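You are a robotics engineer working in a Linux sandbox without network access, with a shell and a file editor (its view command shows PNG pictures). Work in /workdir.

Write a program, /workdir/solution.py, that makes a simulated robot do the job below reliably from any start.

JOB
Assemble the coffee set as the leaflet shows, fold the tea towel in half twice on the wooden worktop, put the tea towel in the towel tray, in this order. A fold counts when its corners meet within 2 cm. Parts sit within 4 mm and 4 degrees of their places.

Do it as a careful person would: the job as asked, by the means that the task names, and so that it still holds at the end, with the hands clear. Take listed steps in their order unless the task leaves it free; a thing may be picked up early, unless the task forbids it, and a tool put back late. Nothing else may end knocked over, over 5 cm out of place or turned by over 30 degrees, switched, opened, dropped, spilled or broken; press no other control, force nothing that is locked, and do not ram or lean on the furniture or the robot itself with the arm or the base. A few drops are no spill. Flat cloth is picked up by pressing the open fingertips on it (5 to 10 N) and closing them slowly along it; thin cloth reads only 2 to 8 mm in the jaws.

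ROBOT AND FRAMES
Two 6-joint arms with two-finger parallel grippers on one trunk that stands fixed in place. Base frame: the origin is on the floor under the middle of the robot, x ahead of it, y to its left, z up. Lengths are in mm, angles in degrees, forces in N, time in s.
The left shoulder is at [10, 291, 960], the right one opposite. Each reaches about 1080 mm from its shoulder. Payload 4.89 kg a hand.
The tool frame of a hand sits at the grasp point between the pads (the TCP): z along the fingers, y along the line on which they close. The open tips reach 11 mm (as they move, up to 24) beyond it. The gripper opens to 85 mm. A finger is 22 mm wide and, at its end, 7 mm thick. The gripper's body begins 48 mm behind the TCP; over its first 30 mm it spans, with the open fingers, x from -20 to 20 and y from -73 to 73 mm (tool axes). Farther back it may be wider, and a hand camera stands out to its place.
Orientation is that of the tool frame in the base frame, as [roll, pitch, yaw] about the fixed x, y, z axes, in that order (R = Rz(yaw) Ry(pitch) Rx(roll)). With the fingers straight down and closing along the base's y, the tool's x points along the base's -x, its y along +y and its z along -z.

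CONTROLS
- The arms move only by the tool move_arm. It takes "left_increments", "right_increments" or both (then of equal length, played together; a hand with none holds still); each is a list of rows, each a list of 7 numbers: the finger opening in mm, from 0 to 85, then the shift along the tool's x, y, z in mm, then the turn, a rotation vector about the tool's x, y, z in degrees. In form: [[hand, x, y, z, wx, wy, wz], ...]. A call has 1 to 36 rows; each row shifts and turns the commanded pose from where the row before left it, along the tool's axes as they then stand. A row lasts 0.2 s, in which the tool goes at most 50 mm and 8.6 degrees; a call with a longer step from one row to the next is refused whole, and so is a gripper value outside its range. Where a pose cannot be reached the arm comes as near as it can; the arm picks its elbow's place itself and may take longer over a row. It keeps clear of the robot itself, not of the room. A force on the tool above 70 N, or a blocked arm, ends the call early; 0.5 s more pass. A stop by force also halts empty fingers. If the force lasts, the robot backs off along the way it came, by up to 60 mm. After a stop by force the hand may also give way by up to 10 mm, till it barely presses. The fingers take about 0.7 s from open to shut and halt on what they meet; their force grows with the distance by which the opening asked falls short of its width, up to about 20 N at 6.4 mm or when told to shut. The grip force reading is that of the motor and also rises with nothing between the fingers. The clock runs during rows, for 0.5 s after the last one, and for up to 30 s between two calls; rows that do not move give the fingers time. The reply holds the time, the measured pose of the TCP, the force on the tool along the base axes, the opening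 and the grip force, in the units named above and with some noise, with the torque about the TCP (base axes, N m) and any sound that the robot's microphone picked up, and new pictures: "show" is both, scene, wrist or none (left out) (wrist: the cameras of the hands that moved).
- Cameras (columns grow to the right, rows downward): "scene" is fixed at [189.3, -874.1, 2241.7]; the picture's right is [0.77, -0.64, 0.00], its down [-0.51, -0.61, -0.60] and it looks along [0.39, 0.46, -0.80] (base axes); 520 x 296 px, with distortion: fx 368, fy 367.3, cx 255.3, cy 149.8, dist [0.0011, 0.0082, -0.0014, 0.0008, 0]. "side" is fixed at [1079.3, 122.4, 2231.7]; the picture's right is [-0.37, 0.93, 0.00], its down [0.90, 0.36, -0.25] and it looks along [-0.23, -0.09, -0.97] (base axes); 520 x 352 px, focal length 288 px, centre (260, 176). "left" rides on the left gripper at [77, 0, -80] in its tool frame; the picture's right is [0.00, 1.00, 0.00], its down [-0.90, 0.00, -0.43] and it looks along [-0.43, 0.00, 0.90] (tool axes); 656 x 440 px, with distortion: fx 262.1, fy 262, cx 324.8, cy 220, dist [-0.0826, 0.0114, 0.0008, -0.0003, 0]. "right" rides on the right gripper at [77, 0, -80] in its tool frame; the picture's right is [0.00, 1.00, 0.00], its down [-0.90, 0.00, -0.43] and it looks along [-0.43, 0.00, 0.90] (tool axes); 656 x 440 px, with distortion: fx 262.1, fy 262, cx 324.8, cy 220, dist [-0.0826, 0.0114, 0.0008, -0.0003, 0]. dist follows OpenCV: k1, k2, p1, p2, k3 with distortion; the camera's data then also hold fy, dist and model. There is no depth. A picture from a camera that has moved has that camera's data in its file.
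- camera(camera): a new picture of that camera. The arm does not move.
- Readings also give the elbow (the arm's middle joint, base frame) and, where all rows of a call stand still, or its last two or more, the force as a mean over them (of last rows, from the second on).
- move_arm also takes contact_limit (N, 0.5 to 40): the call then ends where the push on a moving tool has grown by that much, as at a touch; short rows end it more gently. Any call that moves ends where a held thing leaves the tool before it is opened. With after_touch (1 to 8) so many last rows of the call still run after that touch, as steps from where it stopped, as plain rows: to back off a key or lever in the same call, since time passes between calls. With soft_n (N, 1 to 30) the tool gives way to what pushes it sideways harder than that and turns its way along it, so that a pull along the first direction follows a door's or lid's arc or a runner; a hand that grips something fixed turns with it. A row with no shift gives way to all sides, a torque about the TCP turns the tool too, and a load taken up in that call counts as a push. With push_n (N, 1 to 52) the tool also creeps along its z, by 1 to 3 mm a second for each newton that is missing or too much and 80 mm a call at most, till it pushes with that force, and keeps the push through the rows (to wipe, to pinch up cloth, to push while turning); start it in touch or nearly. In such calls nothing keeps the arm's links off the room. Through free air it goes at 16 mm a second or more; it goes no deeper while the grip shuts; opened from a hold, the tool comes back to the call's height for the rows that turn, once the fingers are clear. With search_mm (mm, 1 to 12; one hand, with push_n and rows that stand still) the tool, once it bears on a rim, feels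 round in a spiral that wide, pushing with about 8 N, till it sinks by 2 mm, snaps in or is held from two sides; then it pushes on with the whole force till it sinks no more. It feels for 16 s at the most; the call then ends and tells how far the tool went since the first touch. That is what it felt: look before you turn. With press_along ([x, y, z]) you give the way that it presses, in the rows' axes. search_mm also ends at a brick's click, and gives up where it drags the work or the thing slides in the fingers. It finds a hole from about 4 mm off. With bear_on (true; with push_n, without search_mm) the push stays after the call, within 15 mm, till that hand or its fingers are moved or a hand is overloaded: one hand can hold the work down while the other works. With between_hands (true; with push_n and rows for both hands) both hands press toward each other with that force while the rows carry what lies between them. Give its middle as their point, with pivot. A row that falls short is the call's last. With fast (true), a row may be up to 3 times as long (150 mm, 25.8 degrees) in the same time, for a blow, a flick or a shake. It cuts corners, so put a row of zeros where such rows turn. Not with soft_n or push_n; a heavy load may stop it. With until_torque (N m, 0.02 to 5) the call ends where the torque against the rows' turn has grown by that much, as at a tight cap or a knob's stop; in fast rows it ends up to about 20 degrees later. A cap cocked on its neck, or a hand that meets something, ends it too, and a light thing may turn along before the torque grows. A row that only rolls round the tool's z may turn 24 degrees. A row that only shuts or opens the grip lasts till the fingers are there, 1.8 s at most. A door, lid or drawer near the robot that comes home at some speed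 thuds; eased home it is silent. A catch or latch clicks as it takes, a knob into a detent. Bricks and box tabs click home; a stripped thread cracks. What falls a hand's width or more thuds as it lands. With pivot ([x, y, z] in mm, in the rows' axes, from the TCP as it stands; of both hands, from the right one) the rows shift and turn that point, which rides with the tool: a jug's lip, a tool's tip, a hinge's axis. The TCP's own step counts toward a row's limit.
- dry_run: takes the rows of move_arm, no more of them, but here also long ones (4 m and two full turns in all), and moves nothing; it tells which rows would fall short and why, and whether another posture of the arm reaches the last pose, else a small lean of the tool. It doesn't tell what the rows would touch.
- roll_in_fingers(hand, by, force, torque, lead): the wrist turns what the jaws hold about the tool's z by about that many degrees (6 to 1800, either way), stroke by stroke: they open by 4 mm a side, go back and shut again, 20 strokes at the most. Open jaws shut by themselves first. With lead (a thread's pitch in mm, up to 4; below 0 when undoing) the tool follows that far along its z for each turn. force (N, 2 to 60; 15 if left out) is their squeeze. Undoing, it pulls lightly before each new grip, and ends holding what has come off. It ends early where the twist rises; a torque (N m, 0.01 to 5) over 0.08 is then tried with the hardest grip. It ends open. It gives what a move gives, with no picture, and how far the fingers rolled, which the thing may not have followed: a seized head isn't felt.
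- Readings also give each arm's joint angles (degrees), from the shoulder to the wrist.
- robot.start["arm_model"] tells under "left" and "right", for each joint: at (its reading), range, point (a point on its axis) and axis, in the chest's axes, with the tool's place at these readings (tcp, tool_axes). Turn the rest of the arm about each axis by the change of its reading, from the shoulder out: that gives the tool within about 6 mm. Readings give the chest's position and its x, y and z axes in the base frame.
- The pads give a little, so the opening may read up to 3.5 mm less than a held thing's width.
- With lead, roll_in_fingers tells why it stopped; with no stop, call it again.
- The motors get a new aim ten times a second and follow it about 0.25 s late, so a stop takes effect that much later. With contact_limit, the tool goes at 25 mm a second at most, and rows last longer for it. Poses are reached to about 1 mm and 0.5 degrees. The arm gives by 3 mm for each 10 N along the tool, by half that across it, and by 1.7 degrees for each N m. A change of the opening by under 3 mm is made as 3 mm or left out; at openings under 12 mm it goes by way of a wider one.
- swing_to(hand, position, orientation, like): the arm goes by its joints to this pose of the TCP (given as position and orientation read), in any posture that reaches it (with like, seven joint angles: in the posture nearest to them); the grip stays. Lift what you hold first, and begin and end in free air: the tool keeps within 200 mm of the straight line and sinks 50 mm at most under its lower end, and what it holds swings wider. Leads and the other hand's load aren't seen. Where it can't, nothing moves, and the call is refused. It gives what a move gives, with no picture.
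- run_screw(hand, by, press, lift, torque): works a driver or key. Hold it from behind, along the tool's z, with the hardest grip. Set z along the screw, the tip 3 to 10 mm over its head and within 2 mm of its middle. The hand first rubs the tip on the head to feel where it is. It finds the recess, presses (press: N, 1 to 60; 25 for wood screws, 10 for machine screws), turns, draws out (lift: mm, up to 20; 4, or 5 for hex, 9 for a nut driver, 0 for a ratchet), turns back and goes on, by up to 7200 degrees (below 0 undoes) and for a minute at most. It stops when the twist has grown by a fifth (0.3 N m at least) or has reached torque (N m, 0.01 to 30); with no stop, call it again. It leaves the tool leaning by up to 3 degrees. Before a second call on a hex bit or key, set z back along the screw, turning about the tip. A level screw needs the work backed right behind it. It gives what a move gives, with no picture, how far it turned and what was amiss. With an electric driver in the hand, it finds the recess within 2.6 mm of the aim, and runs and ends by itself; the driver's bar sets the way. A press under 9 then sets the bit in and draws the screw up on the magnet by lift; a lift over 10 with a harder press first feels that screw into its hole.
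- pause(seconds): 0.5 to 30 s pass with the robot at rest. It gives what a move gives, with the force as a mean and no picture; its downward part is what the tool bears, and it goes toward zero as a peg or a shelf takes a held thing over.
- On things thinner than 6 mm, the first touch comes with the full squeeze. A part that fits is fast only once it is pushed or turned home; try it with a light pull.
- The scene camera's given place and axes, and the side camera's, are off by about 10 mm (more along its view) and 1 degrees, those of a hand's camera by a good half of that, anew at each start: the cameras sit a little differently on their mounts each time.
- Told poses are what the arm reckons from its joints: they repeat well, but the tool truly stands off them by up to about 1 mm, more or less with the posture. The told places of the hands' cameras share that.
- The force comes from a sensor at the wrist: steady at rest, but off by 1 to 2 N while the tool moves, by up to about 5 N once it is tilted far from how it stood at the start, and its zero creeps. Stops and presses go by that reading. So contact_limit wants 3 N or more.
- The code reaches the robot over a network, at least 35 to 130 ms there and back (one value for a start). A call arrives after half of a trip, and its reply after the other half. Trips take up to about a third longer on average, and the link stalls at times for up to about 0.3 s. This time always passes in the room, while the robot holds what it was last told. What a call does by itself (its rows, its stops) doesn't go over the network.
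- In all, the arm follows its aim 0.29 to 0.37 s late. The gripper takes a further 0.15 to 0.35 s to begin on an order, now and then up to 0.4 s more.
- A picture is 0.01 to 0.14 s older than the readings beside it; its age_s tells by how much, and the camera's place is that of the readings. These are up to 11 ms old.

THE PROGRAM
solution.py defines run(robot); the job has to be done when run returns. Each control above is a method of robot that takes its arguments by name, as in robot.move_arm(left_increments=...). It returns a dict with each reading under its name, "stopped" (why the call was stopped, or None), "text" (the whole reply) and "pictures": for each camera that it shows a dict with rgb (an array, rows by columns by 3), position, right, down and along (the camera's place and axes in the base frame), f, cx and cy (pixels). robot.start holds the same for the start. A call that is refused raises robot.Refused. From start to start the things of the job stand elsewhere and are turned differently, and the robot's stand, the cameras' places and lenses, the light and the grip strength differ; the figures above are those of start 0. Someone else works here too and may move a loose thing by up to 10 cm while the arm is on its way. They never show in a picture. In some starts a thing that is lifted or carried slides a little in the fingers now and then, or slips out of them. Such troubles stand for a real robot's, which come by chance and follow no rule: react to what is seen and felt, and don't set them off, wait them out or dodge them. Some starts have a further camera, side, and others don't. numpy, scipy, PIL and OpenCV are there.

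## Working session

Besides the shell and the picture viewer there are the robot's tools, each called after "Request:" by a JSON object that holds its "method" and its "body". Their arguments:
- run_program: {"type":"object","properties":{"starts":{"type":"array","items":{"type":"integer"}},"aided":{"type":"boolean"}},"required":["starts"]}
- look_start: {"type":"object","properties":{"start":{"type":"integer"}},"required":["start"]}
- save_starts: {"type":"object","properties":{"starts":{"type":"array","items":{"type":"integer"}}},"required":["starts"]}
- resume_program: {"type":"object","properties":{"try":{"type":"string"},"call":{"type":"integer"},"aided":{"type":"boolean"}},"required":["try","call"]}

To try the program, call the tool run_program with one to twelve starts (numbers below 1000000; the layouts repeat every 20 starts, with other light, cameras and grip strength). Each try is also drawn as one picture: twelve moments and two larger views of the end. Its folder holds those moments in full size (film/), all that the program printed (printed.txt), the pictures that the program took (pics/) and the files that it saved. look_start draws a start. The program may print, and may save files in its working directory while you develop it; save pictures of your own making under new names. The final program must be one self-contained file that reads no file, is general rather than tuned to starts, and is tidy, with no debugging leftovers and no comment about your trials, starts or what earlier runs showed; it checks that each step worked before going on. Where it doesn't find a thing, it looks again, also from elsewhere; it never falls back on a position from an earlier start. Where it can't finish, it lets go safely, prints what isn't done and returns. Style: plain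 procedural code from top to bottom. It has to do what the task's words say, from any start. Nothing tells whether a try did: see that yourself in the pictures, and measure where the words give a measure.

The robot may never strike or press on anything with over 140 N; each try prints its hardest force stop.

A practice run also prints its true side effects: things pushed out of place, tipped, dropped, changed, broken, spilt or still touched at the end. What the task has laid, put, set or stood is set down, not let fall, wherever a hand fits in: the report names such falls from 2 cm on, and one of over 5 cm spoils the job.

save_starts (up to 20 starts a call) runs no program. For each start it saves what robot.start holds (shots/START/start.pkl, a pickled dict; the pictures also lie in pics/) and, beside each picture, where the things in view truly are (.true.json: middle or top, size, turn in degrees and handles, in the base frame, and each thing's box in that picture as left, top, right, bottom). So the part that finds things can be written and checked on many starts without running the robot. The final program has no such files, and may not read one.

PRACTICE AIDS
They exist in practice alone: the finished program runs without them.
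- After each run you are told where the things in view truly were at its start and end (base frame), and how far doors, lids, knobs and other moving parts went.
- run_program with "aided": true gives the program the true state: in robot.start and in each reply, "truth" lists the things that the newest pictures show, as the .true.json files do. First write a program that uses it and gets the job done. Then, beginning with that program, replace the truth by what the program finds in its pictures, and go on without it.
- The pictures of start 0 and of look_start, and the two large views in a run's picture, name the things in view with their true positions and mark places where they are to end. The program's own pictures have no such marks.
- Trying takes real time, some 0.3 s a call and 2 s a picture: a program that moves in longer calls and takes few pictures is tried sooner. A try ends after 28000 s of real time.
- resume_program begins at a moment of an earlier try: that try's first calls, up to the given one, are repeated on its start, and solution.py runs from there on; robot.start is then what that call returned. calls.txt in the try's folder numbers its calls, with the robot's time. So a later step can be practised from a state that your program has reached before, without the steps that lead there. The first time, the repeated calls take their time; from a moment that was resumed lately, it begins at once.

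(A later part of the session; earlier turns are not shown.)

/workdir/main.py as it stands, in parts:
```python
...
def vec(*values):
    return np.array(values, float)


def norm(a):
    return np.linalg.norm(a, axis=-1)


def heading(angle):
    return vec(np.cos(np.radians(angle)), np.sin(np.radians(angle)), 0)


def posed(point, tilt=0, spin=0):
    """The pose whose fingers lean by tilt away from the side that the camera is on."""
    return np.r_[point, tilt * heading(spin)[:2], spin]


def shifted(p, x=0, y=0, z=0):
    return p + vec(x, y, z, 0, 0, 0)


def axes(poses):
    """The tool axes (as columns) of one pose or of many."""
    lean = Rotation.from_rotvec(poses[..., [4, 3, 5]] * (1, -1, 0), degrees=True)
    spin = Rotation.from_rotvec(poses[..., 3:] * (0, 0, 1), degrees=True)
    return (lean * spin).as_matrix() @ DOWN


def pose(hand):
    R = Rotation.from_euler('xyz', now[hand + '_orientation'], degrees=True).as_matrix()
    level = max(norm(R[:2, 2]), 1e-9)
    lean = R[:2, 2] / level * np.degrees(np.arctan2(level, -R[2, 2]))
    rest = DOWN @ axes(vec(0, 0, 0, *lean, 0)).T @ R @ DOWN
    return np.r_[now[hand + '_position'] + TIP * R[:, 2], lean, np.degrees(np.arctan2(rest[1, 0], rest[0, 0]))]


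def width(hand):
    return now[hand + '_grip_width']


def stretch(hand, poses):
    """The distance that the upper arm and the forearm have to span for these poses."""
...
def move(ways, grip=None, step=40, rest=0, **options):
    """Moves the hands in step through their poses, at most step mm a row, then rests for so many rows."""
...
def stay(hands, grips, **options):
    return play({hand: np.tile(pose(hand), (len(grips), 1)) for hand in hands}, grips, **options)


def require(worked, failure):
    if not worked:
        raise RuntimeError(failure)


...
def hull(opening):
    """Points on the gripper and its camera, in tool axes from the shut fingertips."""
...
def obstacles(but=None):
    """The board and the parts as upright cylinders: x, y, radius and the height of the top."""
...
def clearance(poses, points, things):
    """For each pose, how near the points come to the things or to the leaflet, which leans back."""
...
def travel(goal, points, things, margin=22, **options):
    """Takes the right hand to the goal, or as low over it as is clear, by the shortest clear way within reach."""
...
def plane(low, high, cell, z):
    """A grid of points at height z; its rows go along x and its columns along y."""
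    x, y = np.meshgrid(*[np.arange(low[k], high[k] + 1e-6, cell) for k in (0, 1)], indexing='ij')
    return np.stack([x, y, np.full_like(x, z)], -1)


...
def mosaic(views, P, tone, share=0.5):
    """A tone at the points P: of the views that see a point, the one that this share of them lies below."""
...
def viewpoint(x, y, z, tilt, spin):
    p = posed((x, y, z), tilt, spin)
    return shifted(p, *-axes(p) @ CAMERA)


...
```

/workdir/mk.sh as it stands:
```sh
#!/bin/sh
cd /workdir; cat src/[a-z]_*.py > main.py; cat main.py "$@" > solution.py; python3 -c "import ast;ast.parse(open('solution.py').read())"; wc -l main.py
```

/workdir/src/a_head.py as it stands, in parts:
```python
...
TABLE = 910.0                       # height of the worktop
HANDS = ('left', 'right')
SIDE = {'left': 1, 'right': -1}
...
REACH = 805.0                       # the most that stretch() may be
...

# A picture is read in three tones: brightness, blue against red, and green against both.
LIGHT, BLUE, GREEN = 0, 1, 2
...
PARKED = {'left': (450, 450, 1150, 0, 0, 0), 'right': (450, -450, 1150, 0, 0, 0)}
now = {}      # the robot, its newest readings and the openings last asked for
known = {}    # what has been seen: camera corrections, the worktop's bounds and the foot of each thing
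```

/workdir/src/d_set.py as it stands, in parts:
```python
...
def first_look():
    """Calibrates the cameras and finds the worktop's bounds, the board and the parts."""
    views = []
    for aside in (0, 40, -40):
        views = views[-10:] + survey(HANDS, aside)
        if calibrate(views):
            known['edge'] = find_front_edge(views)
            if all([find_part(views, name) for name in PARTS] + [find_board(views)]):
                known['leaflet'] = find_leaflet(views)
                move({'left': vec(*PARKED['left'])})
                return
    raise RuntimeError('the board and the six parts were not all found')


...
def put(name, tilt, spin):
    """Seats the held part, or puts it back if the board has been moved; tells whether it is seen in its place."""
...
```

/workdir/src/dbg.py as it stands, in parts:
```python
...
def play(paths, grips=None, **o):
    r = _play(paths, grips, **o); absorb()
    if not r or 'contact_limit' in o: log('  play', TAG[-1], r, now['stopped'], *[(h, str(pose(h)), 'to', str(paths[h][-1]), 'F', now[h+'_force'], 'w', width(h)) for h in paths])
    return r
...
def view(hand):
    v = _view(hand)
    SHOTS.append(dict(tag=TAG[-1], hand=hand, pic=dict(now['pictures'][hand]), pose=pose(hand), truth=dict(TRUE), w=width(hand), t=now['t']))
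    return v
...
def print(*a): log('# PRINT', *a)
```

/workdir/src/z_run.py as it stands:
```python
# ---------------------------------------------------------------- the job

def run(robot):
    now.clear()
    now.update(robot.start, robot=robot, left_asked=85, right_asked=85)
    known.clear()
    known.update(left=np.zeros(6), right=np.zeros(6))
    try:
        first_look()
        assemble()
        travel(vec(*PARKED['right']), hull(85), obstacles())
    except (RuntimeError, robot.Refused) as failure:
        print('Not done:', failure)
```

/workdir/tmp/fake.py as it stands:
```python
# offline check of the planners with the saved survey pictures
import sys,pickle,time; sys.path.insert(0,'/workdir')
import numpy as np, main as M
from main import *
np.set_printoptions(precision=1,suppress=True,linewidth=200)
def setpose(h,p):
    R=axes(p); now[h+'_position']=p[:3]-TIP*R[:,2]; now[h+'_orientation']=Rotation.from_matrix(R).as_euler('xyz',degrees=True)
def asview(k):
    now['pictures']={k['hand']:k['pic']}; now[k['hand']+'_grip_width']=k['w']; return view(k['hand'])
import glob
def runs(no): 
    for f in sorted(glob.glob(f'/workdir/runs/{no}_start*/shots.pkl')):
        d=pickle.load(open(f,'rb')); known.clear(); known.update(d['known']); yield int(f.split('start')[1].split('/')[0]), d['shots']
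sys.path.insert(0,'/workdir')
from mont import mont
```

View /workdir/tmp/a.png

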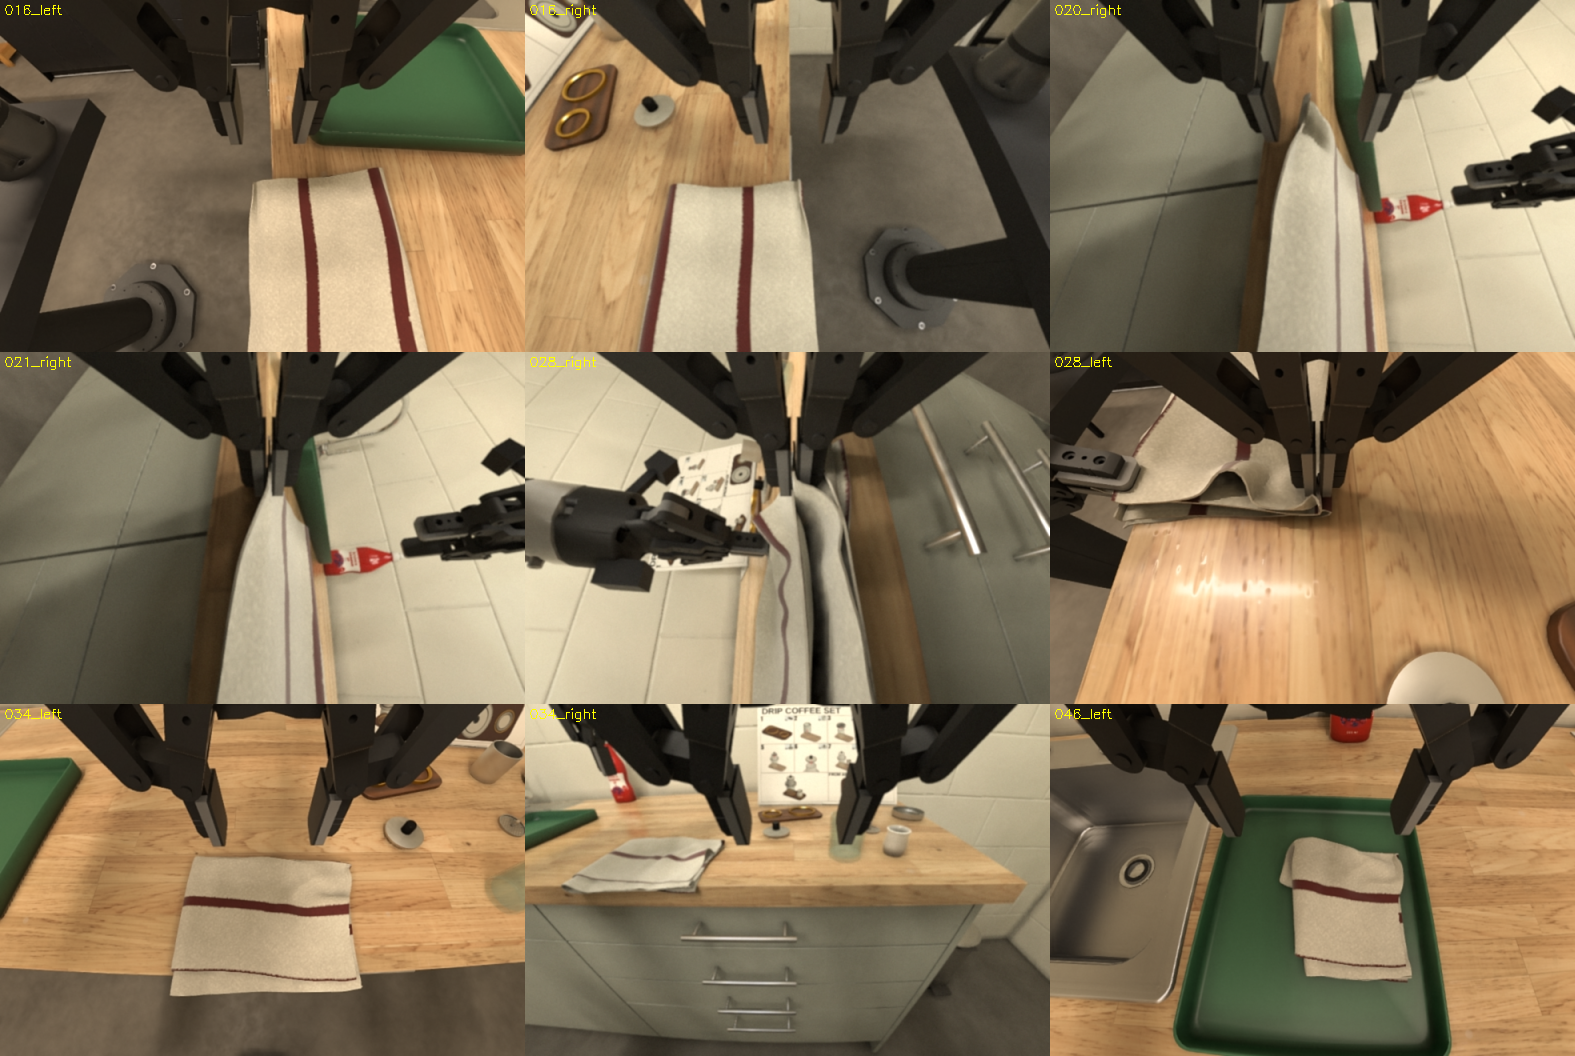

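```bash
cd /workdir; grep -h '^pinch' runs/019_start{15,55,155,215}/log.txt | sed 's/\[[^]]*\] \[[^]]*\] F/F/' | awk '{printf "%s %s w=%s | ", $4,$8,$10; if (NR%5==0) print ""}'; echo; grep -n "fold1F(" runs/019_start15/*.py | tail -1
cat > src/e_towel.py <<'E'
# ---------------------------------------------------------------- the tea towel

def cloth(views, low, high, z):
    """The grid of the area and where on it the towel lies: its largest patch that is pale or striped red."""
    P = plane(low, high, 1, z)
    light, blue, green = (np.nan_to_num(mosaic(views, P, tone, 0)) for tone in (LIGHT, BLUE, GREEN))
    pale = (blue > 0.19) & (green < 0.12) & ((light > -0.15) | (P[..., 0] > known['edge'] + 4))
    mask = ndimage.binary_closing(np.pad(pale | (green < -0.09), 9, 'edge'), np.ones((9, 1)))
    patches, count = ndimage.label(ndimage.binary_opening(mask, np.ones((5, 5)))[9:-9, 9:-9])
    require(count > 0, 'the tea towel was not found')
    return P, patches == np.bincount(patches[patches > 0]).argmax()


def outline(P, mask):
    """The corners of a patch: near right, far right, far left and near left."""
    points = P[mask]
    return np.array([points[(points @ way).argmax()] for way in ((-1, -1, 0), (1, -1, 0), (1, 1, 0), (-1, 1, 0))])


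def see_towel(right, left, x, z=2):
    """Holds a camera over each end of the towel and returns the corners of its outline."""
    ends = {'right': right + 50, 'left': left - 50}
    move({hand: viewpoint(x, ends[hand], TABLE + 300, 0, 90 * SIDE[hand]) for hand in HANDS}, grip=85, rest=2, show='wrist')
    views = [view(hand) for hand in HANDS]
    return outline(*cloth(views, (known['edge'] - 45, right - 130), (known['leaflet'] - 10, left + 130), TABLE + z))


def find_tray(views):
    """The middle of the green tray's rim and its turn, or None."""
    P = plane((known['edge'] - 40, 0), (known['edge'] + 600, 900), 2, TABLE + 30)
    green = ndimage.binary_opening(np.nan_to_num(mosaic(views, P, GREEN, 0.25)) > 0.16, np.ones((9, 9)))
    patches, count = ndimage.label(green)
    if not count:
        return None
    middle, size, turn = cv2.minAreaRect(np.float32(P[patches == np.bincount(patches[green]).argmax()][:, :2]))
    if norm(np.sort(size) - TRAY) > 30:
        return None
    return vec(*middle, TABLE), (turn + 45) % 90 - 45


def press(hands, opening, force):
    for _ in range(4):
        stay(hands, [opening] * 4, push_n=force)
        if all(now[hand + '_force'][2] > force - 3 for hand in hands):
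            break


def pinch(hands, opening, anchor=(0, 0, 0)):
    """Presses the open fingertips on the cloth and closes them along it; the finger toward anchor stays put."""
    press(hands, opening, 8)
    grips = np.r_[np.linspace(opening, 0, 7)[1:], 0, 0, 0, 0]
    paths = {}
    for hand in hands:
        p = pose(hand)
        paths[hand] = np.array([shifted(p, *vec(*anchor) * (opening - grip) / 2 + axes(p)[:, 0] * 0.15 * (-1) ** k)
                                for k, grip in enumerate(grips)])
    play(paths, grips, push_n=8)
    return all(width(hand) > THINNEST for hand in hands)


def raise_hands(hands, height, **options):
    move({hand: shifted(pose(hand), z=height) for hand in hands}, step=20, **options)


def leaning(hand, point, spin, toward):
    """The pose of the fingertips at a point, leaning toward that side (+1 is left) as far as reach and room need."""
    for lean in range(0, 36, 2):
        p = vec(*point, 0, toward * lean, spin) + vec(0, 0, 11 * np.sin(np.radians(lean)), 0, 0, 0)
        if stretch(hand, shifted(p, z=30)) < REACH - 5 and clearance(p[None], hull(36), obstacles())[0] > 12:
            break
    return p


def slide_to_edge(corners):
    """Slides the open towel by its near corners till that hem hangs over the front edge, clear of the board."""
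    right = min(max(-110, known['big ring'][1] + 130, known['small ring'][1] + 80), corners[0, 1])
    near = {'right': corners[0], 'left': corners[3]}
    spots = {hand: posed(near[hand] + (30, -30 * SIDE[hand], 2), 0, 90 * SIDE[hand]) for hand in HANDS}
    move({hand: [shifted(spots[hand], z=170), spots[hand]] for hand in HANDS}, grip=0, step=30)
    press(HANDS, 0, 6)
    move({hand: shifted(pose(hand), known['edge'] - OVERHANG - near[hand][0], right - corners[0, 1]) for hand in HANDS},
         step=12, push_n=6)
    raise_hands(HANDS, 70)
    return see_towel(right, right + TOWEL[1], known['edge'] + 190)


def fold_forward(corners):
    """Brings the far hem to the near one with both hands."""
    far = {'right': corners[1], 'left': corners[2]}
    along = (corners[2] - corners[1]) / norm(corners[2] - corners[1])
    across = np.cross((0, 0, 1), along) * (TOWEL[0] - FOLD_SHORT)
    grips = {hand: leaning(hand, (far[hand] + (-4, -16 * SIDE[hand], 0)) * (1, 1, 0) + (0, 0, TABLE + 1), 90 * SIDE[hand], -SIDE[hand])
             for hand in HANDS}
    move({hand: [shifted(grips[hand], -40, 0, 50), shifted(grips[hand], z=3)] for hand in HANDS}, grip=36, step=25)
    if not pinch(HANDS, 36):
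        return False
    s = np.linspace(0.04, 0.98, 22)[:, None]
    arc = np.c_[across * (1 - np.cos(np.pi * s)) / 2 + (7 + 105 * np.sin(np.pi * s)) * (0, 0, 1), np.zeros((22, 3))]
    play({hand: grips[hand] + arc - np.maximum(2 * s - 1, 0) * grips[hand] * (0, 0, 0, 1, 1, 0) for hand in HANDS})
    stay(HANDS, [30])
    move({hand: shifted(pose(hand), -15, 0, 100) for hand in HANDS}, step=20)
    return True


def fold_sideways(corners, skew):
    """Brings the left end to the right one: the right hand takes both hems where they overhang, the left the crease."""
    left, right = corners[3, 1], corners[0, 1]
    hem = vec(known['edge'] - 4, left - 14, TABLE + 3, 72, 0, 90)
    while stretch('right', hem) > REACH and hem[4] < 30:
        hem[3:] = np.r_[72 * heading(hem[4] * 0.8 + 2)[:2], 90 + hem[4] * 0.8 + 2]
    fingers = axes(hem)[:, 2]
    crease = vec(corners[2, 0] - CREASE_IN, corners[2, 1] - 13, TABLE + 1, 0, 0, -90)
    move({'left': [shifted(pose('left'), y=60), shifted(crease, z=106)],
          'right': [vec(known['edge'] - 70, left - 300, TABLE + 150, 30, 0, -20), shifted(hem, -70, -150, 90)]}, grip=46)
    move({'right': shifted(hem, *-45 * fingers)})
    move({'right': hem}, step=10, contact_limit=6)
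    if DEEPER:
        move({'right': shifted(hem, z=DEEPER[1])}, grip=DEEPER[0], step=3, rest=2)
        move({'right': shifted(hem, DEEPER[2], 0, DEEPER[1])}, step=4)
        stay(['right'], [0])
    else:
        stay(['right'], [34, 22, 12, 0, 0, 0])
    if width('right') < THINNEST:
        return False
    move({'left': [shifted(crease, z=26), shifted(crease, z=4)]}, grip=30, step=15)
    if not pinch(['left'], 30, anchor=(-1, 0, 0)):
        return False
    start = {hand: pose(hand) for hand in HANDS}
    start['left'][2] = TABLE + 1
    shift = {hand: vec(skew, right + left - 2 * start[hand][1] - SIDE_OVER, 0) for hand in HANDS}
    end = {'right': np.r_[(start['right'][:3] + shift['right'])[:2], TABLE + 22, hem[3], -hem[4], -hem[5]],
           'left': leaning('left', np.r_[(start['left'][:3] + shift['left'])[:2], TABLE + 14], 90, -1)}
    s = np.linspace(0.02, 1, 34)[:, None]
    way = (1 - np.cos(np.pi * s)) / 4 + s / 2
    lift = np.interp(way, (0, 0.03, 0.25, 0.5, 0.75, 0.9, 1), (0, 14, 85, 125, 75, 24, 0)) * vec(0, 0, 1, 0, 0, 0)
    play({hand: start[hand] + (end[hand] - start[hand]) * np.c_[way, way, way, s, s, s] + lift for hand in HANDS})
    stay(['left'], [26])
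    raise_hands(['left'], 110)
    stay(['right'], [18])
    move({'right': shifted(pose('right'), -50)}, step=8)
    move({'right': vec(known['edge'] - 125, -250, TABLE + 120, 30, 0, 0)})
    return True


def see_stack(middle, spin=0):
    """Looks at the folded towel from above with the left hand and returns the corners of its outline."""
    move({'left': viewpoint(middle[0] - 20, middle[1], TABLE + 290, 0, spin)}, grip=85, rest=2, show='wrist')
    return outline(*cloth([view('left')], middle - 170, middle + 170, TABLE + 8))


def pinch_spine(corners):
    spine = (corners[2] + corners[3]) / 2
    p = vec(spine[0], spine[1] - SPINE_IN, TABLE + 1, 0, 0, 0)
    move({'left': [shifted(p, z=76), shifted(p, z=6)]}, grip=44, step=25)
    return pinch(['left'], 44, anchor=(0, -1, 0))


def slide_in(corners, x):
    """Draws the folded towel by its spine to this x, wholly on to the worktop."""
    p = shifted(pose('left'), z=12)
    run_up = known['tray'][0][1] - TRAY[0] / 2 - 60 - p[1]
    turn = -np.degrees(np.arctan2(x - p[0], run_up * 0.6))
    way = [p, shifted(p, (x - p[0]) * 0.5, run_up * 0.3) + vec(0, 0, 0, 0, 0, turn / 2), shifted(p, x - p[0], run_up * 0.6) + vec(0, 0, 0, 0, 0, turn / 2), shifted(p, x - p[0], run_up)]
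    move({'left': way}, step=15)
    stay(['left'], [24])
    raise_hands(['left'], 80)
    return see_stack(pose('left')[:3] - (0, 80, 0))


def lay_in_tray():
    middle, turn = known['tray']
    start = pose('left')
    x, y = (start[:3] - middle) @ heading(turn), (start[:3] - middle) @ heading(turn + 90)
    lane = np.clip(x, -35, 35)
    swerve = -np.degrees(np.arctan2(lane - x, 200)) / 2
    way = [(0.7 * x + 0.3 * lane, y, CARRY, swerve), (lane, y + 90, CARRY, swerve), (lane, max(y + 140, -130), CARRY, turn),
           (lane, -40, CARRY, turn), (lane, 50, (CARRY + 30) / 2, turn), (lane, 97, 22, turn)]
    way = [posed(middle + a * heading(turn) + b * heading(turn + 90) + (0, 0, z), 0, spin) for a, b, z, spin in way]
    move({'left': [shifted(start, z=30)] + way}, step=14)
    stay(['left'], [24])
    raise_hands(['left'], 120)
    return see_stack(middle + lane * heading(turn))


def towel():
    corners = see_towel(known['towel'][0, 1], known['towel'][3, 1], known['towel'][0, 0] + 40)
    corners = slide_to_edge(corners)
    skew = corners[1, 0] - corners[2, 0]
    require(fold_forward(corners), 'no grip')
    corners = see_towel(corners[1, 1], corners[2, 1], known['edge'] + 65, 7)
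    require(fold_sideways(corners, skew + SKEW), 'no grip')
    corners = see_stack(vec(known['edge'] + 60, corners[0, 1] + 100, 0))
    corners = before_tray(corners)
    require(pinch_spine(corners), 'no grip')
    lay_in_tray()


def before_tray(corners):
    return corners


E
python3 - <<'E'
s=open('/workdir/src/a_head.py').read()
s=s.replace("# A picture is read","""TOWEL = (301.0, 403.0)              # the open towel, front to back and side to side
TRAY = (250.0, 300.0)               # the tray's rim, side to side and front to back
THINNEST = 0.7                      # the jaws read more than this with cloth in them
OVERHANG = 29
FOLD_SHORT = 43
CREASE_IN = 6
SIDE_OVER = 2
SKEW = 0
SPINE_IN = 8
CARRY = 130
DEEPER = None

# A picture is read""")
open('/workdir/src/a_head.py','w').write(s)
s=open('/workdir/src/d_set.py').read()
s=s.replace("""                move({'left': vec(*PARKED['left'])})
""","""                known['tray'] = find_tray(views)
                known['towel'] = outline(*cloth(views, (known['edge'] + 5, -400), (known['leaflet'] - 10, known['tray'][0][1]), TABLE + 2))
                move({'left': vec(*PARKED['left'])})
""")
open('/workdir/src/d_set.py','w').write(s)
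s=open('/workdir/src/z_run.py').read()
s=s.replace("""        travel(vec(*PARKED['right']), hull(85), obstacles())
""","""        travel(vec(known['edge'], -300, TABLE + 200, 0, 0, 0), hull(85), obstacles())
        towel()
""")
open('/workdir/src/z_run.py','w').write(s)
E
./mk.sh src/dbg.py
cat > tmp/t12.py <<'E'
import sys; sys.path.insert(0,'tmp')
from fake import *
for s,sh in runs('021'):
    vs=[asview(k) for k in sh[:10]]; T=sh[9]['truth']; t=T['towel tray']; t0=time.time()
    tr=find_tray(vs); known['tray']=tr
    c=outline(*cloth(vs,(known['edge']+5,-400),(known['leaflet']-10,tr[0][1]),TABLE+2))
    print(s,(tr[0]-t.get('top',t.get('centre')))[:2],'%.1f'%(tr[1]-((t['yaw']+45)%90-45)),(c-T['tea towel']['own_corners'])[[0,3],:2].ravel(),'%.1f'%(time.time()-t0))
E
python3 tmp/t12.py
```

```text
left 7.1] w=1.9 | right 8.8] w=2.9 | right 0.2] w=2.9 | left 8.4] w=1.9 | left 7.8] w=3.6 | 
left 7.3] w=2.0 | right 8.1] w=2.4 | right -0.1] w=2.4 | left 6.7] w=2.0 | left 7.6] w=8.3 | 
left 8.1] w=2.1 | right 7.8] w=2.1 | right 0.9] w=2.8 | left 7.3] w=2.1 | left 0.8] w=1.8 | 
left 7.0] w=2.3 | right 7.8] w=2.3 | right 2.0] w=2.3 | left 6.6] w=2.1 | left 2.5] w=3.1 | 

272:        c = fold1F(c, bias=-1)
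857 main.py
40 [-1.   0.8] -0.3 [ 3.  1.  3. -1.] 0.5
41 [-0.2 -1.4] 0.2 [ 4.  2.  3. -2.] 0.6
42 [-0.7 -0.3] 0.2 [4. 2. 3. 0.] 0.6
43 [-1.4 -2.7] -0.6 [ 3.  1.  3. -2.] 0.5
44 [-1.1 -0.2] 0.3 [1. 3. 3. 0.] 0.5
45 [ 7.7 -3. ] 0.1 [ 2.  4.  3. -1.] 0.5
46 [-0.7 -1. ] -0.4 [ 3.  3.  3. -1.] 0.5
47 [ 1.5 -1.6] -0.3 [ 3.  4.  4. -1.] 0.5
48 [ 3. -0.] 0.0 [ 2.  3.  2. -2.] 0.5
49 [-1.1 -0.7] 0.2 [3. 3. 4. 0.] 0.5
54 [ 1.5 -0.8] -0.4 [ 3.  2.  2. -2.] 0.6
55 [-1.8 -1.1] -0.5 [4. 5. 4. 1.] 0.6
```

```bash
cd /workdir; cat mk.sh; cat src/a_head.py src/b_move.py src/c_see.py
```

```text
#!/bin/sh
cd /workdir; cat src/[a-z]_*.py > main.py; cat main.py "$@" > solution.py; python3 -c "import ast;ast.parse(open('solution.py').read())"; wc -l main.py
"""Assembles the coffee set, folds the tea towel in half twice and lays it in the towel tray.

A pose is [x, y, z, lean_x, lean_y, spin]: the point between the shut fingertips (mm, base frame), how far the
fingers lean from straight down toward +x and +y, and their turn about the vertical (degrees).
"""
import itertools

import cv2
import numpy as np
from scipy import ndimage
from scipy.optimize import least_squares
from scipy.spatial.transform import Rotation

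TABLE = 910.0                       # height of the worktop
HANDS = ('left', 'right')
SIDE = {'left': 1, 'right': -1}
DOWN = np.diag([-1.0, 1.0, -1.0])   # tool axes with the fingers straight down
TIP = 24.0                          # the shut fingertips lie this far beyond the TCP
CAMERA = np.array([77.0, 0.0, -80.0 - TIP])
REACH = 805.0                       # the most that stretch() may be

# The parts in the leaflet's order. width and opening: of the grip; hold: height of the fingertips over the
# part's foot; seat: height of its foot over the worktop once in place; sure: score at which it counts as seen.
PARTS = {
    'tasting glass': dict(radius=29, height=70, width=57, opening=80, hold=38, seat=8.3, ring='big ring', sure=0.42),
    'filter saucer': dict(radius=40, height=18, width=79.5, opening=85, hold=4, seat=72, ring='big ring', sure=0.58),
    'filter chamber': dict(radius=26, height=52, width=51.5, opening=74, hold=26, seat=79.7, ring='big ring', sure=0.55),
    'filter press': dict(radius=22, height=41, width=12, opening=36, hold=31, seat=82.3, ring='big ring', sure=0.62),
    'filter lid': dict(radius=28, height=27, width=16, opening=38, hold=16, seat=125.4, ring='big ring', sure=0.68),
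    'milk pot': dict(radius=19, height=44, width=37, opening=58, hold=14, seat=8, ring='small ring', sure=0.62),
}
RINGS = ('big ring', 'small ring')
RING_SPACING = 79.0

TOWEL = (301.0, 403.0)              # the open towel, front to back and side to side
TRAY = (250.0, 300.0)               # the tray's rim, side to side and front to back
THINNEST = 0.7                      # the jaws read more than this with cloth in them
OVERHANG = 29
FOLD_SHORT = 43
CREASE_IN = 6
SIDE_OVER = 2
SKEW = 0
SPINE_IN = 8
CARRY = 130
DEEPER = None

# A picture is read in three tones: brightness, blue against red, and green against both.
LIGHT, BLUE, GREEN = 0, 1, 2
FAINT = (0.05, 0.025, 0.012)        # slope per mm of each tone below which an edge counts for little

# The level circles that each thing shows: tone, +1 where the tone falls outward, radius, height over its foot.
CIRCLES = {
    'tasting glass': [(BLUE, 1, 29.5, 70), (BLUE, -1, 25.5, 70), (BLUE, 1, 24.5, 10), (GREEN, 1, 29.5, 68)],
    'filter saucer': [(BLUE, 1, 40.5, 18), (LIGHT, 1, 26, 9), (LIGHT, -1, 29, 9)],
    'filter chamber': [(BLUE, 1, 26.5, 52), (LIGHT, -1, 23, 52)],
    'filter press': [(BLUE, 1, 22.5, 5), (BLUE, 1, 6, 41)],
    'filter lid': [(BLUE, 1, 28, 8), (LIGHT, -1, 8.5, 22)],
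    'milk pot': [(BLUE, 1, 19.5, 44), (LIGHT, -1, 15, 42)],
    'big ring': [(GREEN, 1, 36.5, 11), (GREEN, -1, 27, 10)],
    'small ring': [(GREEN, 1, 26, 10), (GREEN, -1, 17, 10)],
}
PRESS_KNOB = [(LIGHT, 1, 6, 41)]    # all that shows of the press inside the chamber

# Viewpoints over the worktop: the camera's x, y and z, then the hand's tilt and spin.
SURVEY = {
    'left': [(640, 480, 1270, 0, 0), (760, 560, 1230, 0, -75), (620, 300, 1220, 12, 0), (760, 300, 1230, 0, 75),
             (680, 330, 1270, 0, -30)],
    'right': [(640, -400, 1270, 0, 0), (740, -490, 1230, 0, 75), (620, -280, 1220, 12, 0), (740, -170, 1230, 0, -75),
              (640, -100, 1270, 0, 0)],
}
PARKED = {'left': (450, 450, 1150, 0, 0, 0), 'right': (450, -450, 1150, 0, 0, 0)}

now = {}      # the robot, its newest readings and the openings last asked for
known = {}    # what has been seen: camera corrections, the worktop's bounds and the foot of each thing


# ---------------------------------------------------------------- poses and moves

def vec(*values):
    return np.array(values, float)


def norm(a):
    return np.linalg.norm(a, axis=-1)


def heading(angle):
    return vec(np.cos(np.radians(angle)), np.sin(np.radians(angle)), 0)


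def posed(point, tilt=0, spin=0):
    """The pose whose fingers lean by tilt away from the side that the camera is on."""
    return np.r_[point, tilt * heading(spin)[:2], spin]


def shifted(p, x=0, y=0, z=0):
    return p + vec(x, y, z, 0, 0, 0)


def axes(poses):
    """The tool axes (as columns) of one pose or of many."""
    lean = Rotation.from_rotvec(poses[..., [4, 3, 5]] * (1, -1, 0), degrees=True)
    spin = Rotation.from_rotvec(poses[..., 3:] * (0, 0, 1), degrees=True)
    return (lean * spin).as_matrix() @ DOWN


def pose(hand):
    R = Rotation.from_euler('xyz', now[hand + '_orientation'], degrees=True).as_matrix()
    level = max(norm(R[:2, 2]), 1e-9)
    lean = R[:2, 2] / level * np.degrees(np.arctan2(level, -R[2, 2]))
    rest = DOWN @ axes(vec(0, 0, 0, *lean, 0)).T @ R @ DOWN
    return np.r_[now[hand + '_position'] + TIP * R[:, 2], lean, np.degrees(np.arctan2(rest[1, 0], rest[0, 0]))]


def width(hand):
    return now[hand + '_grip_width']


def stretch(hand, poses):
    """The distance that the upper arm and the forearm have to span for these poses."""
    z = axes(poses)[..., 2]
    wrist = poses[..., :3] - (242 + TIP) * z - (60, 420 * SIDE[hand], 960)
    turn = np.arctan2(wrist[..., 1], wrist[..., 0]) + SIDE[hand] * np.arcsin(134 / norm(wrist[..., :2]))
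    out = np.stack([np.cos(turn), np.sin(turn), 0 * turn], -1)
    link = np.cross(z, np.cross((0, 0, 1), out))
    joint = wrist - 100 * link / norm(link)[..., None]
    return np.hypot((joint * out).sum(-1), joint[..., 2])


def play(paths, grips=None, **options):
    """Plays one pose and opening a row for each hand; tells whether all rows ran and the hands got there."""
    count = len(next(iter(paths.values())))
    openings = {h: np.broadcast_to(now[h + '_asked'] if grips is None else grips, count) for h in paths}
    for first in range(0, count, 36):
        rows = {}
        for hand, path in paths.items():
            chain = np.vstack([pose(hand), path[first:first + 36]])
            R = axes(chain)
            tcp = chain[:, :3] - TIP * R[:, :, 2]
            shifts = np.einsum('ni,nij->nj', np.diff(tcp, axis=0), R[:-1])
            turns = Rotation.from_matrix(R[:-1].transpose(0, 2, 1) @ R[1:]).as_rotvec(degrees=True)
            rows[hand + '_increments'] = np.c_[openings[hand][first:first + 36], shifts, turns].tolist()
            now[hand + '_asked'] = rows[hand + '_increments'][-1][0]
        last = first + 36 >= count
        now.update(now['robot'].move_arm(**rows, **(options if last else {**options, 'show': 'none'})))
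        if now['stopped']:
            return False
    return 'push_n' in options or all(norm(pose(h)[:3] - paths[h][-1][:3]) < 6 for h in paths)


def move(ways, grip=None, step=40, rest=0, **options):
    """Moves the hands in step through their poses, at most step mm a row, then rests for so many rows."""
    chains = {hand: np.vstack([pose(hand), way]) for hand, way in ways.items()}
    legs = [np.abs(np.diff(chain, axis=0)) for chain in chains.values()]
    rows = np.max([np.maximum(norm(d[:, :3]) / step, (norm(d[:, 3:5]) + d[:, 5]) / 7.5) for d in legs], axis=0)
    clock = np.r_[0, np.cumsum(rows + 1e-6)]
    ticks = np.r_[np.linspace(0, clock[-1], int(np.ceil(clock[-1])) + 1)[1:], [clock[-1]] * rest]
    paths = {hand: np.stack([np.interp(ticks, clock, c) for c in chain.T], 1) for hand, chain in chains.items()}
    return play(paths, grip, **options)


def stay(hands, grips, **options):
    return play({hand: np.tile(pose(hand), (len(grips), 1)) for hand in hands}, grips, **options)


def require(worked, failure):
    if not worked:
        raise RuntimeError(failure)


# ---------------------------------------------------------------- keeping clear of things

def finger_end(opening):
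    """Where the fingers end along the tool's z, from the shut fingertips."""
    return np.interp(opening, (20, 36, 58, 72, 85), (0, -1.5, -5, -8.5, -13))


def hull(opening):
    """Points on the gripper and its camera, in tool axes from the shut fingertips."""
    end, half = finger_end(opening), opening / 2
    boxes = [((-11, 11), (half, half + 8), (end - 20, end)), ((-13, 13), (half, half + 18), (end - 40, end - 20)),
             ((-18, 18), (half, min(73, half + 33)), (-72, end - 40)),
             ((-20, 20), (0, min(73, half + 38)), (-102, -72)), ((40, 102), (0, 35), (-144, -90))]
    points = [np.array(list(itertools.product(*[np.linspace(*span, 4) for span in box]))) for box in boxes]
    points += [[44 * heading(a) + (0, 0, z) for a in range(0, 181, 22)] for z in (-102, -134, -174)]
    points = np.vstack(points)
    return np.vstack([points, points * (1, -1, 1)])


def obstacles(but=None):
    """The board and the parts as upright cylinders: x, y, radius and the height of the top."""
    big, small = (known[ring] for ring in RINGS)
    things = [(*(big + (small - big) * k)[:2], 50, TABLE + 13) for k in (-0.1, 0.45, 0.95)]
    for name, part in PARTS.items():
        if name != but and name in known:
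            things.append((*known[name][:2], part['radius'], known[name][2] + part['height']))
    return things


def spread(poses, points):
    return poses[:, None, :3] + points @ axes(poses).transpose(0, 2, 1)


def clearance(poses, points, things):
    """For each pose, how near the points come to the things or to the leaflet, which leans back."""
    P = spread(poses, points)
    gap = 0.8 * (known['leaflet'] + 0.6 * (P[..., 2] - TABLE) - P[..., 0])
    for x, y, radius, top in things:
        gap = np.minimum(gap, np.hypot(np.maximum(norm(P[..., :2] - (x, y)) - radius, 0), np.maximum(P[..., 2] - top, 0)))
    return gap.min(1)


def lowest(poses, points, things, beside, above):
    """For each pose, the least height at which the points pass everything by these margins."""
    P = spread(poses, points)
    floor = np.maximum(TABLE + above, TABLE + (P[..., 0] + beside - known['leaflet']) / 0.6)
    for x, y, radius, top in things:
        floor = np.where(norm(P[..., :2] - (x, y)) < radius + beside, np.maximum(floor, top + above), floor)
    return poses[:, 2] + (floor - P[..., 2]).max(1)


def travel(goal, points, things, margin=22, **options):
    """Takes the right hand to the goal, or as low over it as is clear, by the shortest clear way within reach."""
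    start = pose('right')
    vias = [goal] + [end + np.r_[radius * heading(a), 0, 0, 0] for end in (start, goal) for radius in (90, 180)
                     for a in range(0, 360, 45)]
    best = None
    for via in vias:
        way = np.vstack([np.linspace(a, b, 2 + int(max(norm((b - a)[:2]) / 12, abs(b - a)[5] / 6)))
                         for a, b in ((start, via), (via, goal))])
        gone = np.r_[0, np.cumsum(norm(np.diff(way[:, :2], axis=0)) + np.abs(np.diff(way[:, 5])))]
        beside = np.minimum(margin, 3 + 0.2 * np.minimum(gone, gone[-1] - gone))
        floor = lowest(way, points, things, beside[:, None], margin)
        z = (floor - 2 * np.maximum(np.abs(gone - gone[:, None]) - 12, 0)).max(1)
        z = np.maximum(z, np.interp(gone, gone[[0, -1]], (start[2], goal[2])))
        way[:, 2] = np.minimum(np.maximum.accumulate(z), np.maximum.accumulate(z[::-1])[::-1])
        way = np.vstack([way, shifted(goal, z=max(floor[-1] - goal[2], 0))])
        beyond = max(stretch('right', way).max() - max(REACH + 5, stretch('right', start)), 0)
        cost = gone[-1] + 3 * way[:, 2].max() + 1000 * beyond
        if best is None or cost < best[0]:
            best = (cost, way)
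        if via is goal and beyond == 0:
            break
    return move({'right': best[1]}, **options)


# ---------------------------------------------------------------- pictures

def view(hand):
    """The newest picture of a hand's camera, with its tones and the pixels that the fingers leave free."""
    picture = now['pictures'][hand]
    log = np.log(picture['rgb'].astype(np.float32) + 6)
    tones = [log.mean(2), log[..., 2] - log[..., 0], log[..., 1] - 0.55 * log[..., 0] - 0.45 * log[..., 2]]
    t = 8 + 1.1 * width(hand)
    finger = np.array([(0, 408), (t + 10, 408), (t + 12, 355), (t + 8, 330), (t - 12, 280), (t - 12, 256), (t + 36, 256),
                       (t + 80, 325), (t + 150, 335), (t + 235, 425), (t + 235, 445), (0, 445)])
    free = np.ones(log.shape[:2], np.uint8)
    for side in (1, -1):
        cv2.fillPoly(free, [np.int32(finger * (side, 1) + (picture['cx'], picture['cy'] - 220))], 0)
    return dict(picture, hand=hand, tones=tones, free=free, position=vec(*picture['position']),
                axes=np.array([picture['right'], picture['down'], picture['along']], float))


def eye(v, correction=None):
    """The place and the axes (as rows) of a view's camera, corrected for how it sits on its mount."""
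    c = known[v['hand']] if correction is None else correction
    return v['position'] + c[:3] @ v['axes'], Rotation.from_rotvec(c[3:], degrees=True).as_matrix() @ v['axes']


def project(v, points):
    place, R = eye(v)
    q = (points - place) @ R.T
    depth = np.maximum(q[..., 2], 1)
    x, y = q[..., 0] / depth, q[..., 1] / depth
    k1, k2, p1, p2, k3 = v.get('dist', np.zeros(5))
    r = np.minimum(x * x + y * y, 4)
    s = 1 + r * (k1 + r * (k2 + r * k3))
    column = v['f'] * (x * s + 2 * p1 * x * y + p2 * (r + 2 * x * x)) + v['cx']
    row = v.get('fy', v['f']) * (y * s + p1 * (r + 2 * y * y) + 2 * p2 * x * y) + v['cy']
    return np.stack([column, row], -1).astype(np.float32)


def plane(low, high, cell, z):
    """A grid of points at height z; its rows go along x and its columns along y."""
    x, y = np.meshgrid(*[np.arange(low[k], high[k] + 1e-6, cell) for k in (0, 1)], indexing='ij')
    return np.stack([x, y, np.full_like(x, z)], -1)


def sample(image, pixels):
    return cv2.remap(image, pixels, None, cv2.INTER_LINEAR)


def blur(image, sigma):
    return cv2.GaussianBlur(image, (0, 0), sigma)


def matches(a, b, half, span):
    """Where patches of one flattened picture lie in another: row, column, shift and how firm the shift is."""
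    for r, c in np.argwhere((a[1] & b[1])[::20, ::20]) * 20:
        n = half + span
        s = cv2.matchTemplate(b[0][r - n:r + n + 1, c - n:c + n + 1], a[0][r - half:r + half + 1, c - half:c + half + 1],
                              cv2.TM_CCOEFF_NORMED)
        i, j = np.unravel_index(s.argmax(), s.shape)
        if s[i, j] < 0.6 or not (0 < i < 2 * span and 0 < j < 2 * span):
            continue
        k = s[i - 1:i + 2, j - 1:j + 2].astype(float)
        mixed = (k[0, 2] + k[2, 0] - k[0, 0] - k[2, 2]) / 4
        bend = np.array([[2 * k[1, 1] - k[0, 1] - k[2, 1], mixed], [mixed, 2 * k[1, 1] - k[1, 0] - k[1, 2]]])
        if np.linalg.eigvalsh(bend)[0] > 0.004:
            shift = vec(i, j) - span + np.linalg.solve(bend, vec(k[2, 1] - k[0, 1], k[1, 2] - k[1, 0]) / 2)
            yield r, c, shift, np.linalg.cholesky(bend / 0.2)


def calibrate(views):
    """Finds how both hand cameras sit on their mounts, from the wood grain that their views have in common."""
    cell, half = 1.5, 14
    P = plane((560, -680), (1150, 700), cell, TABLE)
    for span in (12, 3):
        flat = []
        for v in views:
            pixels = project(v, P)
            light = sample(v['tones'][LIGHT], pixels)
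            seen = sample(v['free'], pixels) * (norm(P - v['position']) < 560)
            flat.append((np.clip(blur(light, 0.8) - blur(light, 4), -0.08, 0.08),
                         cv2.erode(seen, np.ones((2 * (half + span) + 1,) * 2, np.uint8), borderValue=0)))
        pairs = []
        for i, j in itertools.combinations(range(len(views)), 2):
            found = [(P[r, c], P[r, c] + vec(*shift * cell, 0), firm) for r, c, shift, firm in matches(flat[i], flat[j], half, span)]
            if found:
                here, there, firm = map(np.array, zip(*found))
                rays = [(v, (points - eye(v)[0]) @ eye(v)[1].T) for v, points in ((views[i], here), (views[j], there))]
                pairs.append((*rays, firm))

        def landing(x, v, rays):
            place, R = eye(v, x[:6] if v['hand'] == 'left' else x[6:])
            d = rays @ R
            return place[:2] + d[:, :2] * (TABLE - place[2]) / d[:, 2:]

        def misses(x):
            apart = [np.einsum('ni,nij->nj', landing(x, *a) - landing(x, *b), firm).ravel() for a, b, firm in pairs]
            return np.concatenate(apart + [x * np.tile((0.1, 0.1, 0.1, 0.8, 0.8, 0.8), 2)])

        x = np.r_[known['left'], known['right']]
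        for scale in (3, 1, 0.4):
            x = least_squares(misses, x, loss='cauchy', f_scale=scale).x
        known['left'], known['right'] = x[:6], x[6:]
    agree = np.abs(misses(x)) < 0.6
    return agree.sum() > 400 and agree.mean() > 0.5


def circle_map(views, circles, low, high, cell, z, least=0.6):
    """How well a thing with these circles fits the views (up to 1) with its foot at each point of a grid."""
    n = int(43 / cell) + 2
    dx, dy = np.mgrid[-n:n + 1, -n:n + 1] * cell
    distance = np.hypot(dx, dy) + 1e-6
    total = weight = 0
    for tone, sign, radius, height in circles:
        P = plane(low[:2] - n * cell, high[:2] + n * cell, cell, z + height)
        ring = np.exp(-2 * ((distance - radius) / cell) ** 2)
        ring /= ring.sum()
        along_x = along_y = seen = 0
        for v in views:
            pixels = project(v, P)
            trust = cv2.erode(sample(v['free'], pixels), None) * np.clip((560 - norm(P - v['position'])) / 200, 0, 1)
            gx, gy = np.gradient(sample(v['tones'][tone], pixels), cell)
            k = trust / np.sqrt(gx * gx + gy * gy + FAINT[tone] ** 2)
            along_x, along_y, seen = along_x + gx * k, along_y + gy * k, seen + trust
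        total = total - sign * (cv2.filter2D(along_x, -1, ring * dx / distance) + cv2.filter2D(along_y, -1, ring * dy / distance))
        weight = weight + cv2.filter2D(seen, -1, ring)
    return (total / np.maximum(weight, least * len(circles)))[n:-n, n:-n]


def spot(views, circles, near, span, least=0.6):
    """The score and the foot of the best fit within span (mm, one value or one for x and y) of a foot."""
    for cell in (1.5, 0.5) if np.max(span) > 12 else (0.5,):
        fit = blur(circle_map(views, circles, near[:2] - span, near[:2] + span, cell, near[2], least), 0.5 / cell)
        near = np.r_[near[:2] - span + cell * vec(*np.unravel_index(fit.argmax(), fit.shape)), near[2]]
        span = 3
    return fit.max(), near


def mosaic(views, P, tone, share=0.5):
    """A tone at the points P: of the views that see a point, the one that this share of them lies below."""
    layers = []
    for v in views:
        pixels = project(v, P)
        layers.append(np.where(sample(v['free'], pixels) > 0, sample(v['tones'][tone], pixels) - wood(v)[tone], np.nan))
    layers = np.sort(layers, axis=0)
    rank = np.maximum(np.isfinite(layers).sum(0) - 1, 0) * share
    return np.take_along_axis(layers, rank.astype(int)[None], 0)[0]


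def wood(v):
    """The tones of bare wood in a view: the reddest large part of what it shows of the worktop."""
    if 'wood' not in v:
        pixels = project(v, plane((620, -600), (1100, 700), 6, TABLE))
        tones = np.stack([sample(tone, pixels)[sample(v['free'], pixels) > 0] for tone in v['tones']], 1)
        low, high = np.percentile(tones[:, BLUE], (10, 25))
        v['wood'] = np.median(tones[(tones[:, BLUE] >= low) & (tones[:, BLUE] <= high)], axis=0)
    return v['wood']


def find_front_edge(views):
    P = plane((480, -450), (760, 450), 1, TABLE)
    blue = np.nan_to_num(mosaic(views, P, BLUE), nan=0.5)
    step = np.median(blue[:-4] - blue[4:], axis=1)
    require(step.max() > 0.1, 'the front edge of the worktop was not found')
    return P[ndimage.gaussian_filter1d(step, 1).argmax() + 2, 0, 0]


def find_leaflet(views):
    """The x of the leaflet's foot: the nearest long pale band behind the parts."""
    feet = np.array([known[name] for name in CIRCLES if name in known])
    P = plane((feet[:, 0].max(), feet[:, 1].min()), (known['edge'] + 600, feet[:, 1].max()), 2, TABLE)
    pale = ndimage.binary_opening(np.nan_to_num(mosaic(views, P, BLUE)) > 0.25, np.ones((2, 70)))
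    rows = np.flatnonzero(pale.any(1))
    return P[rows[0] if len(rows) else -1, 0, 0] - 5


def viewpoint(x, y, z, tilt, spin):
    p = posed((x, y, z), tilt, spin)
    return shifted(p, *-axes(p) @ CAMERA)


def survey(hands, aside=0):
    """Pictures from every viewpoint of these hands, moved aside by so many mm."""
    views = []
    for k in range(len(SURVEY['right'])):
        goals = {hand: shifted(viewpoint(*SURVEY[hand][k]), -aside, aside) for hand in hands}
        if k == 0 and 'leaflet' in known:
            travel(goals['right'], hull(85), obstacles())
        move(goals, grip=85, rest=2, show='wrist')
        views += [view(hand) for hand in hands if hand in now['pictures']]
    return views
```

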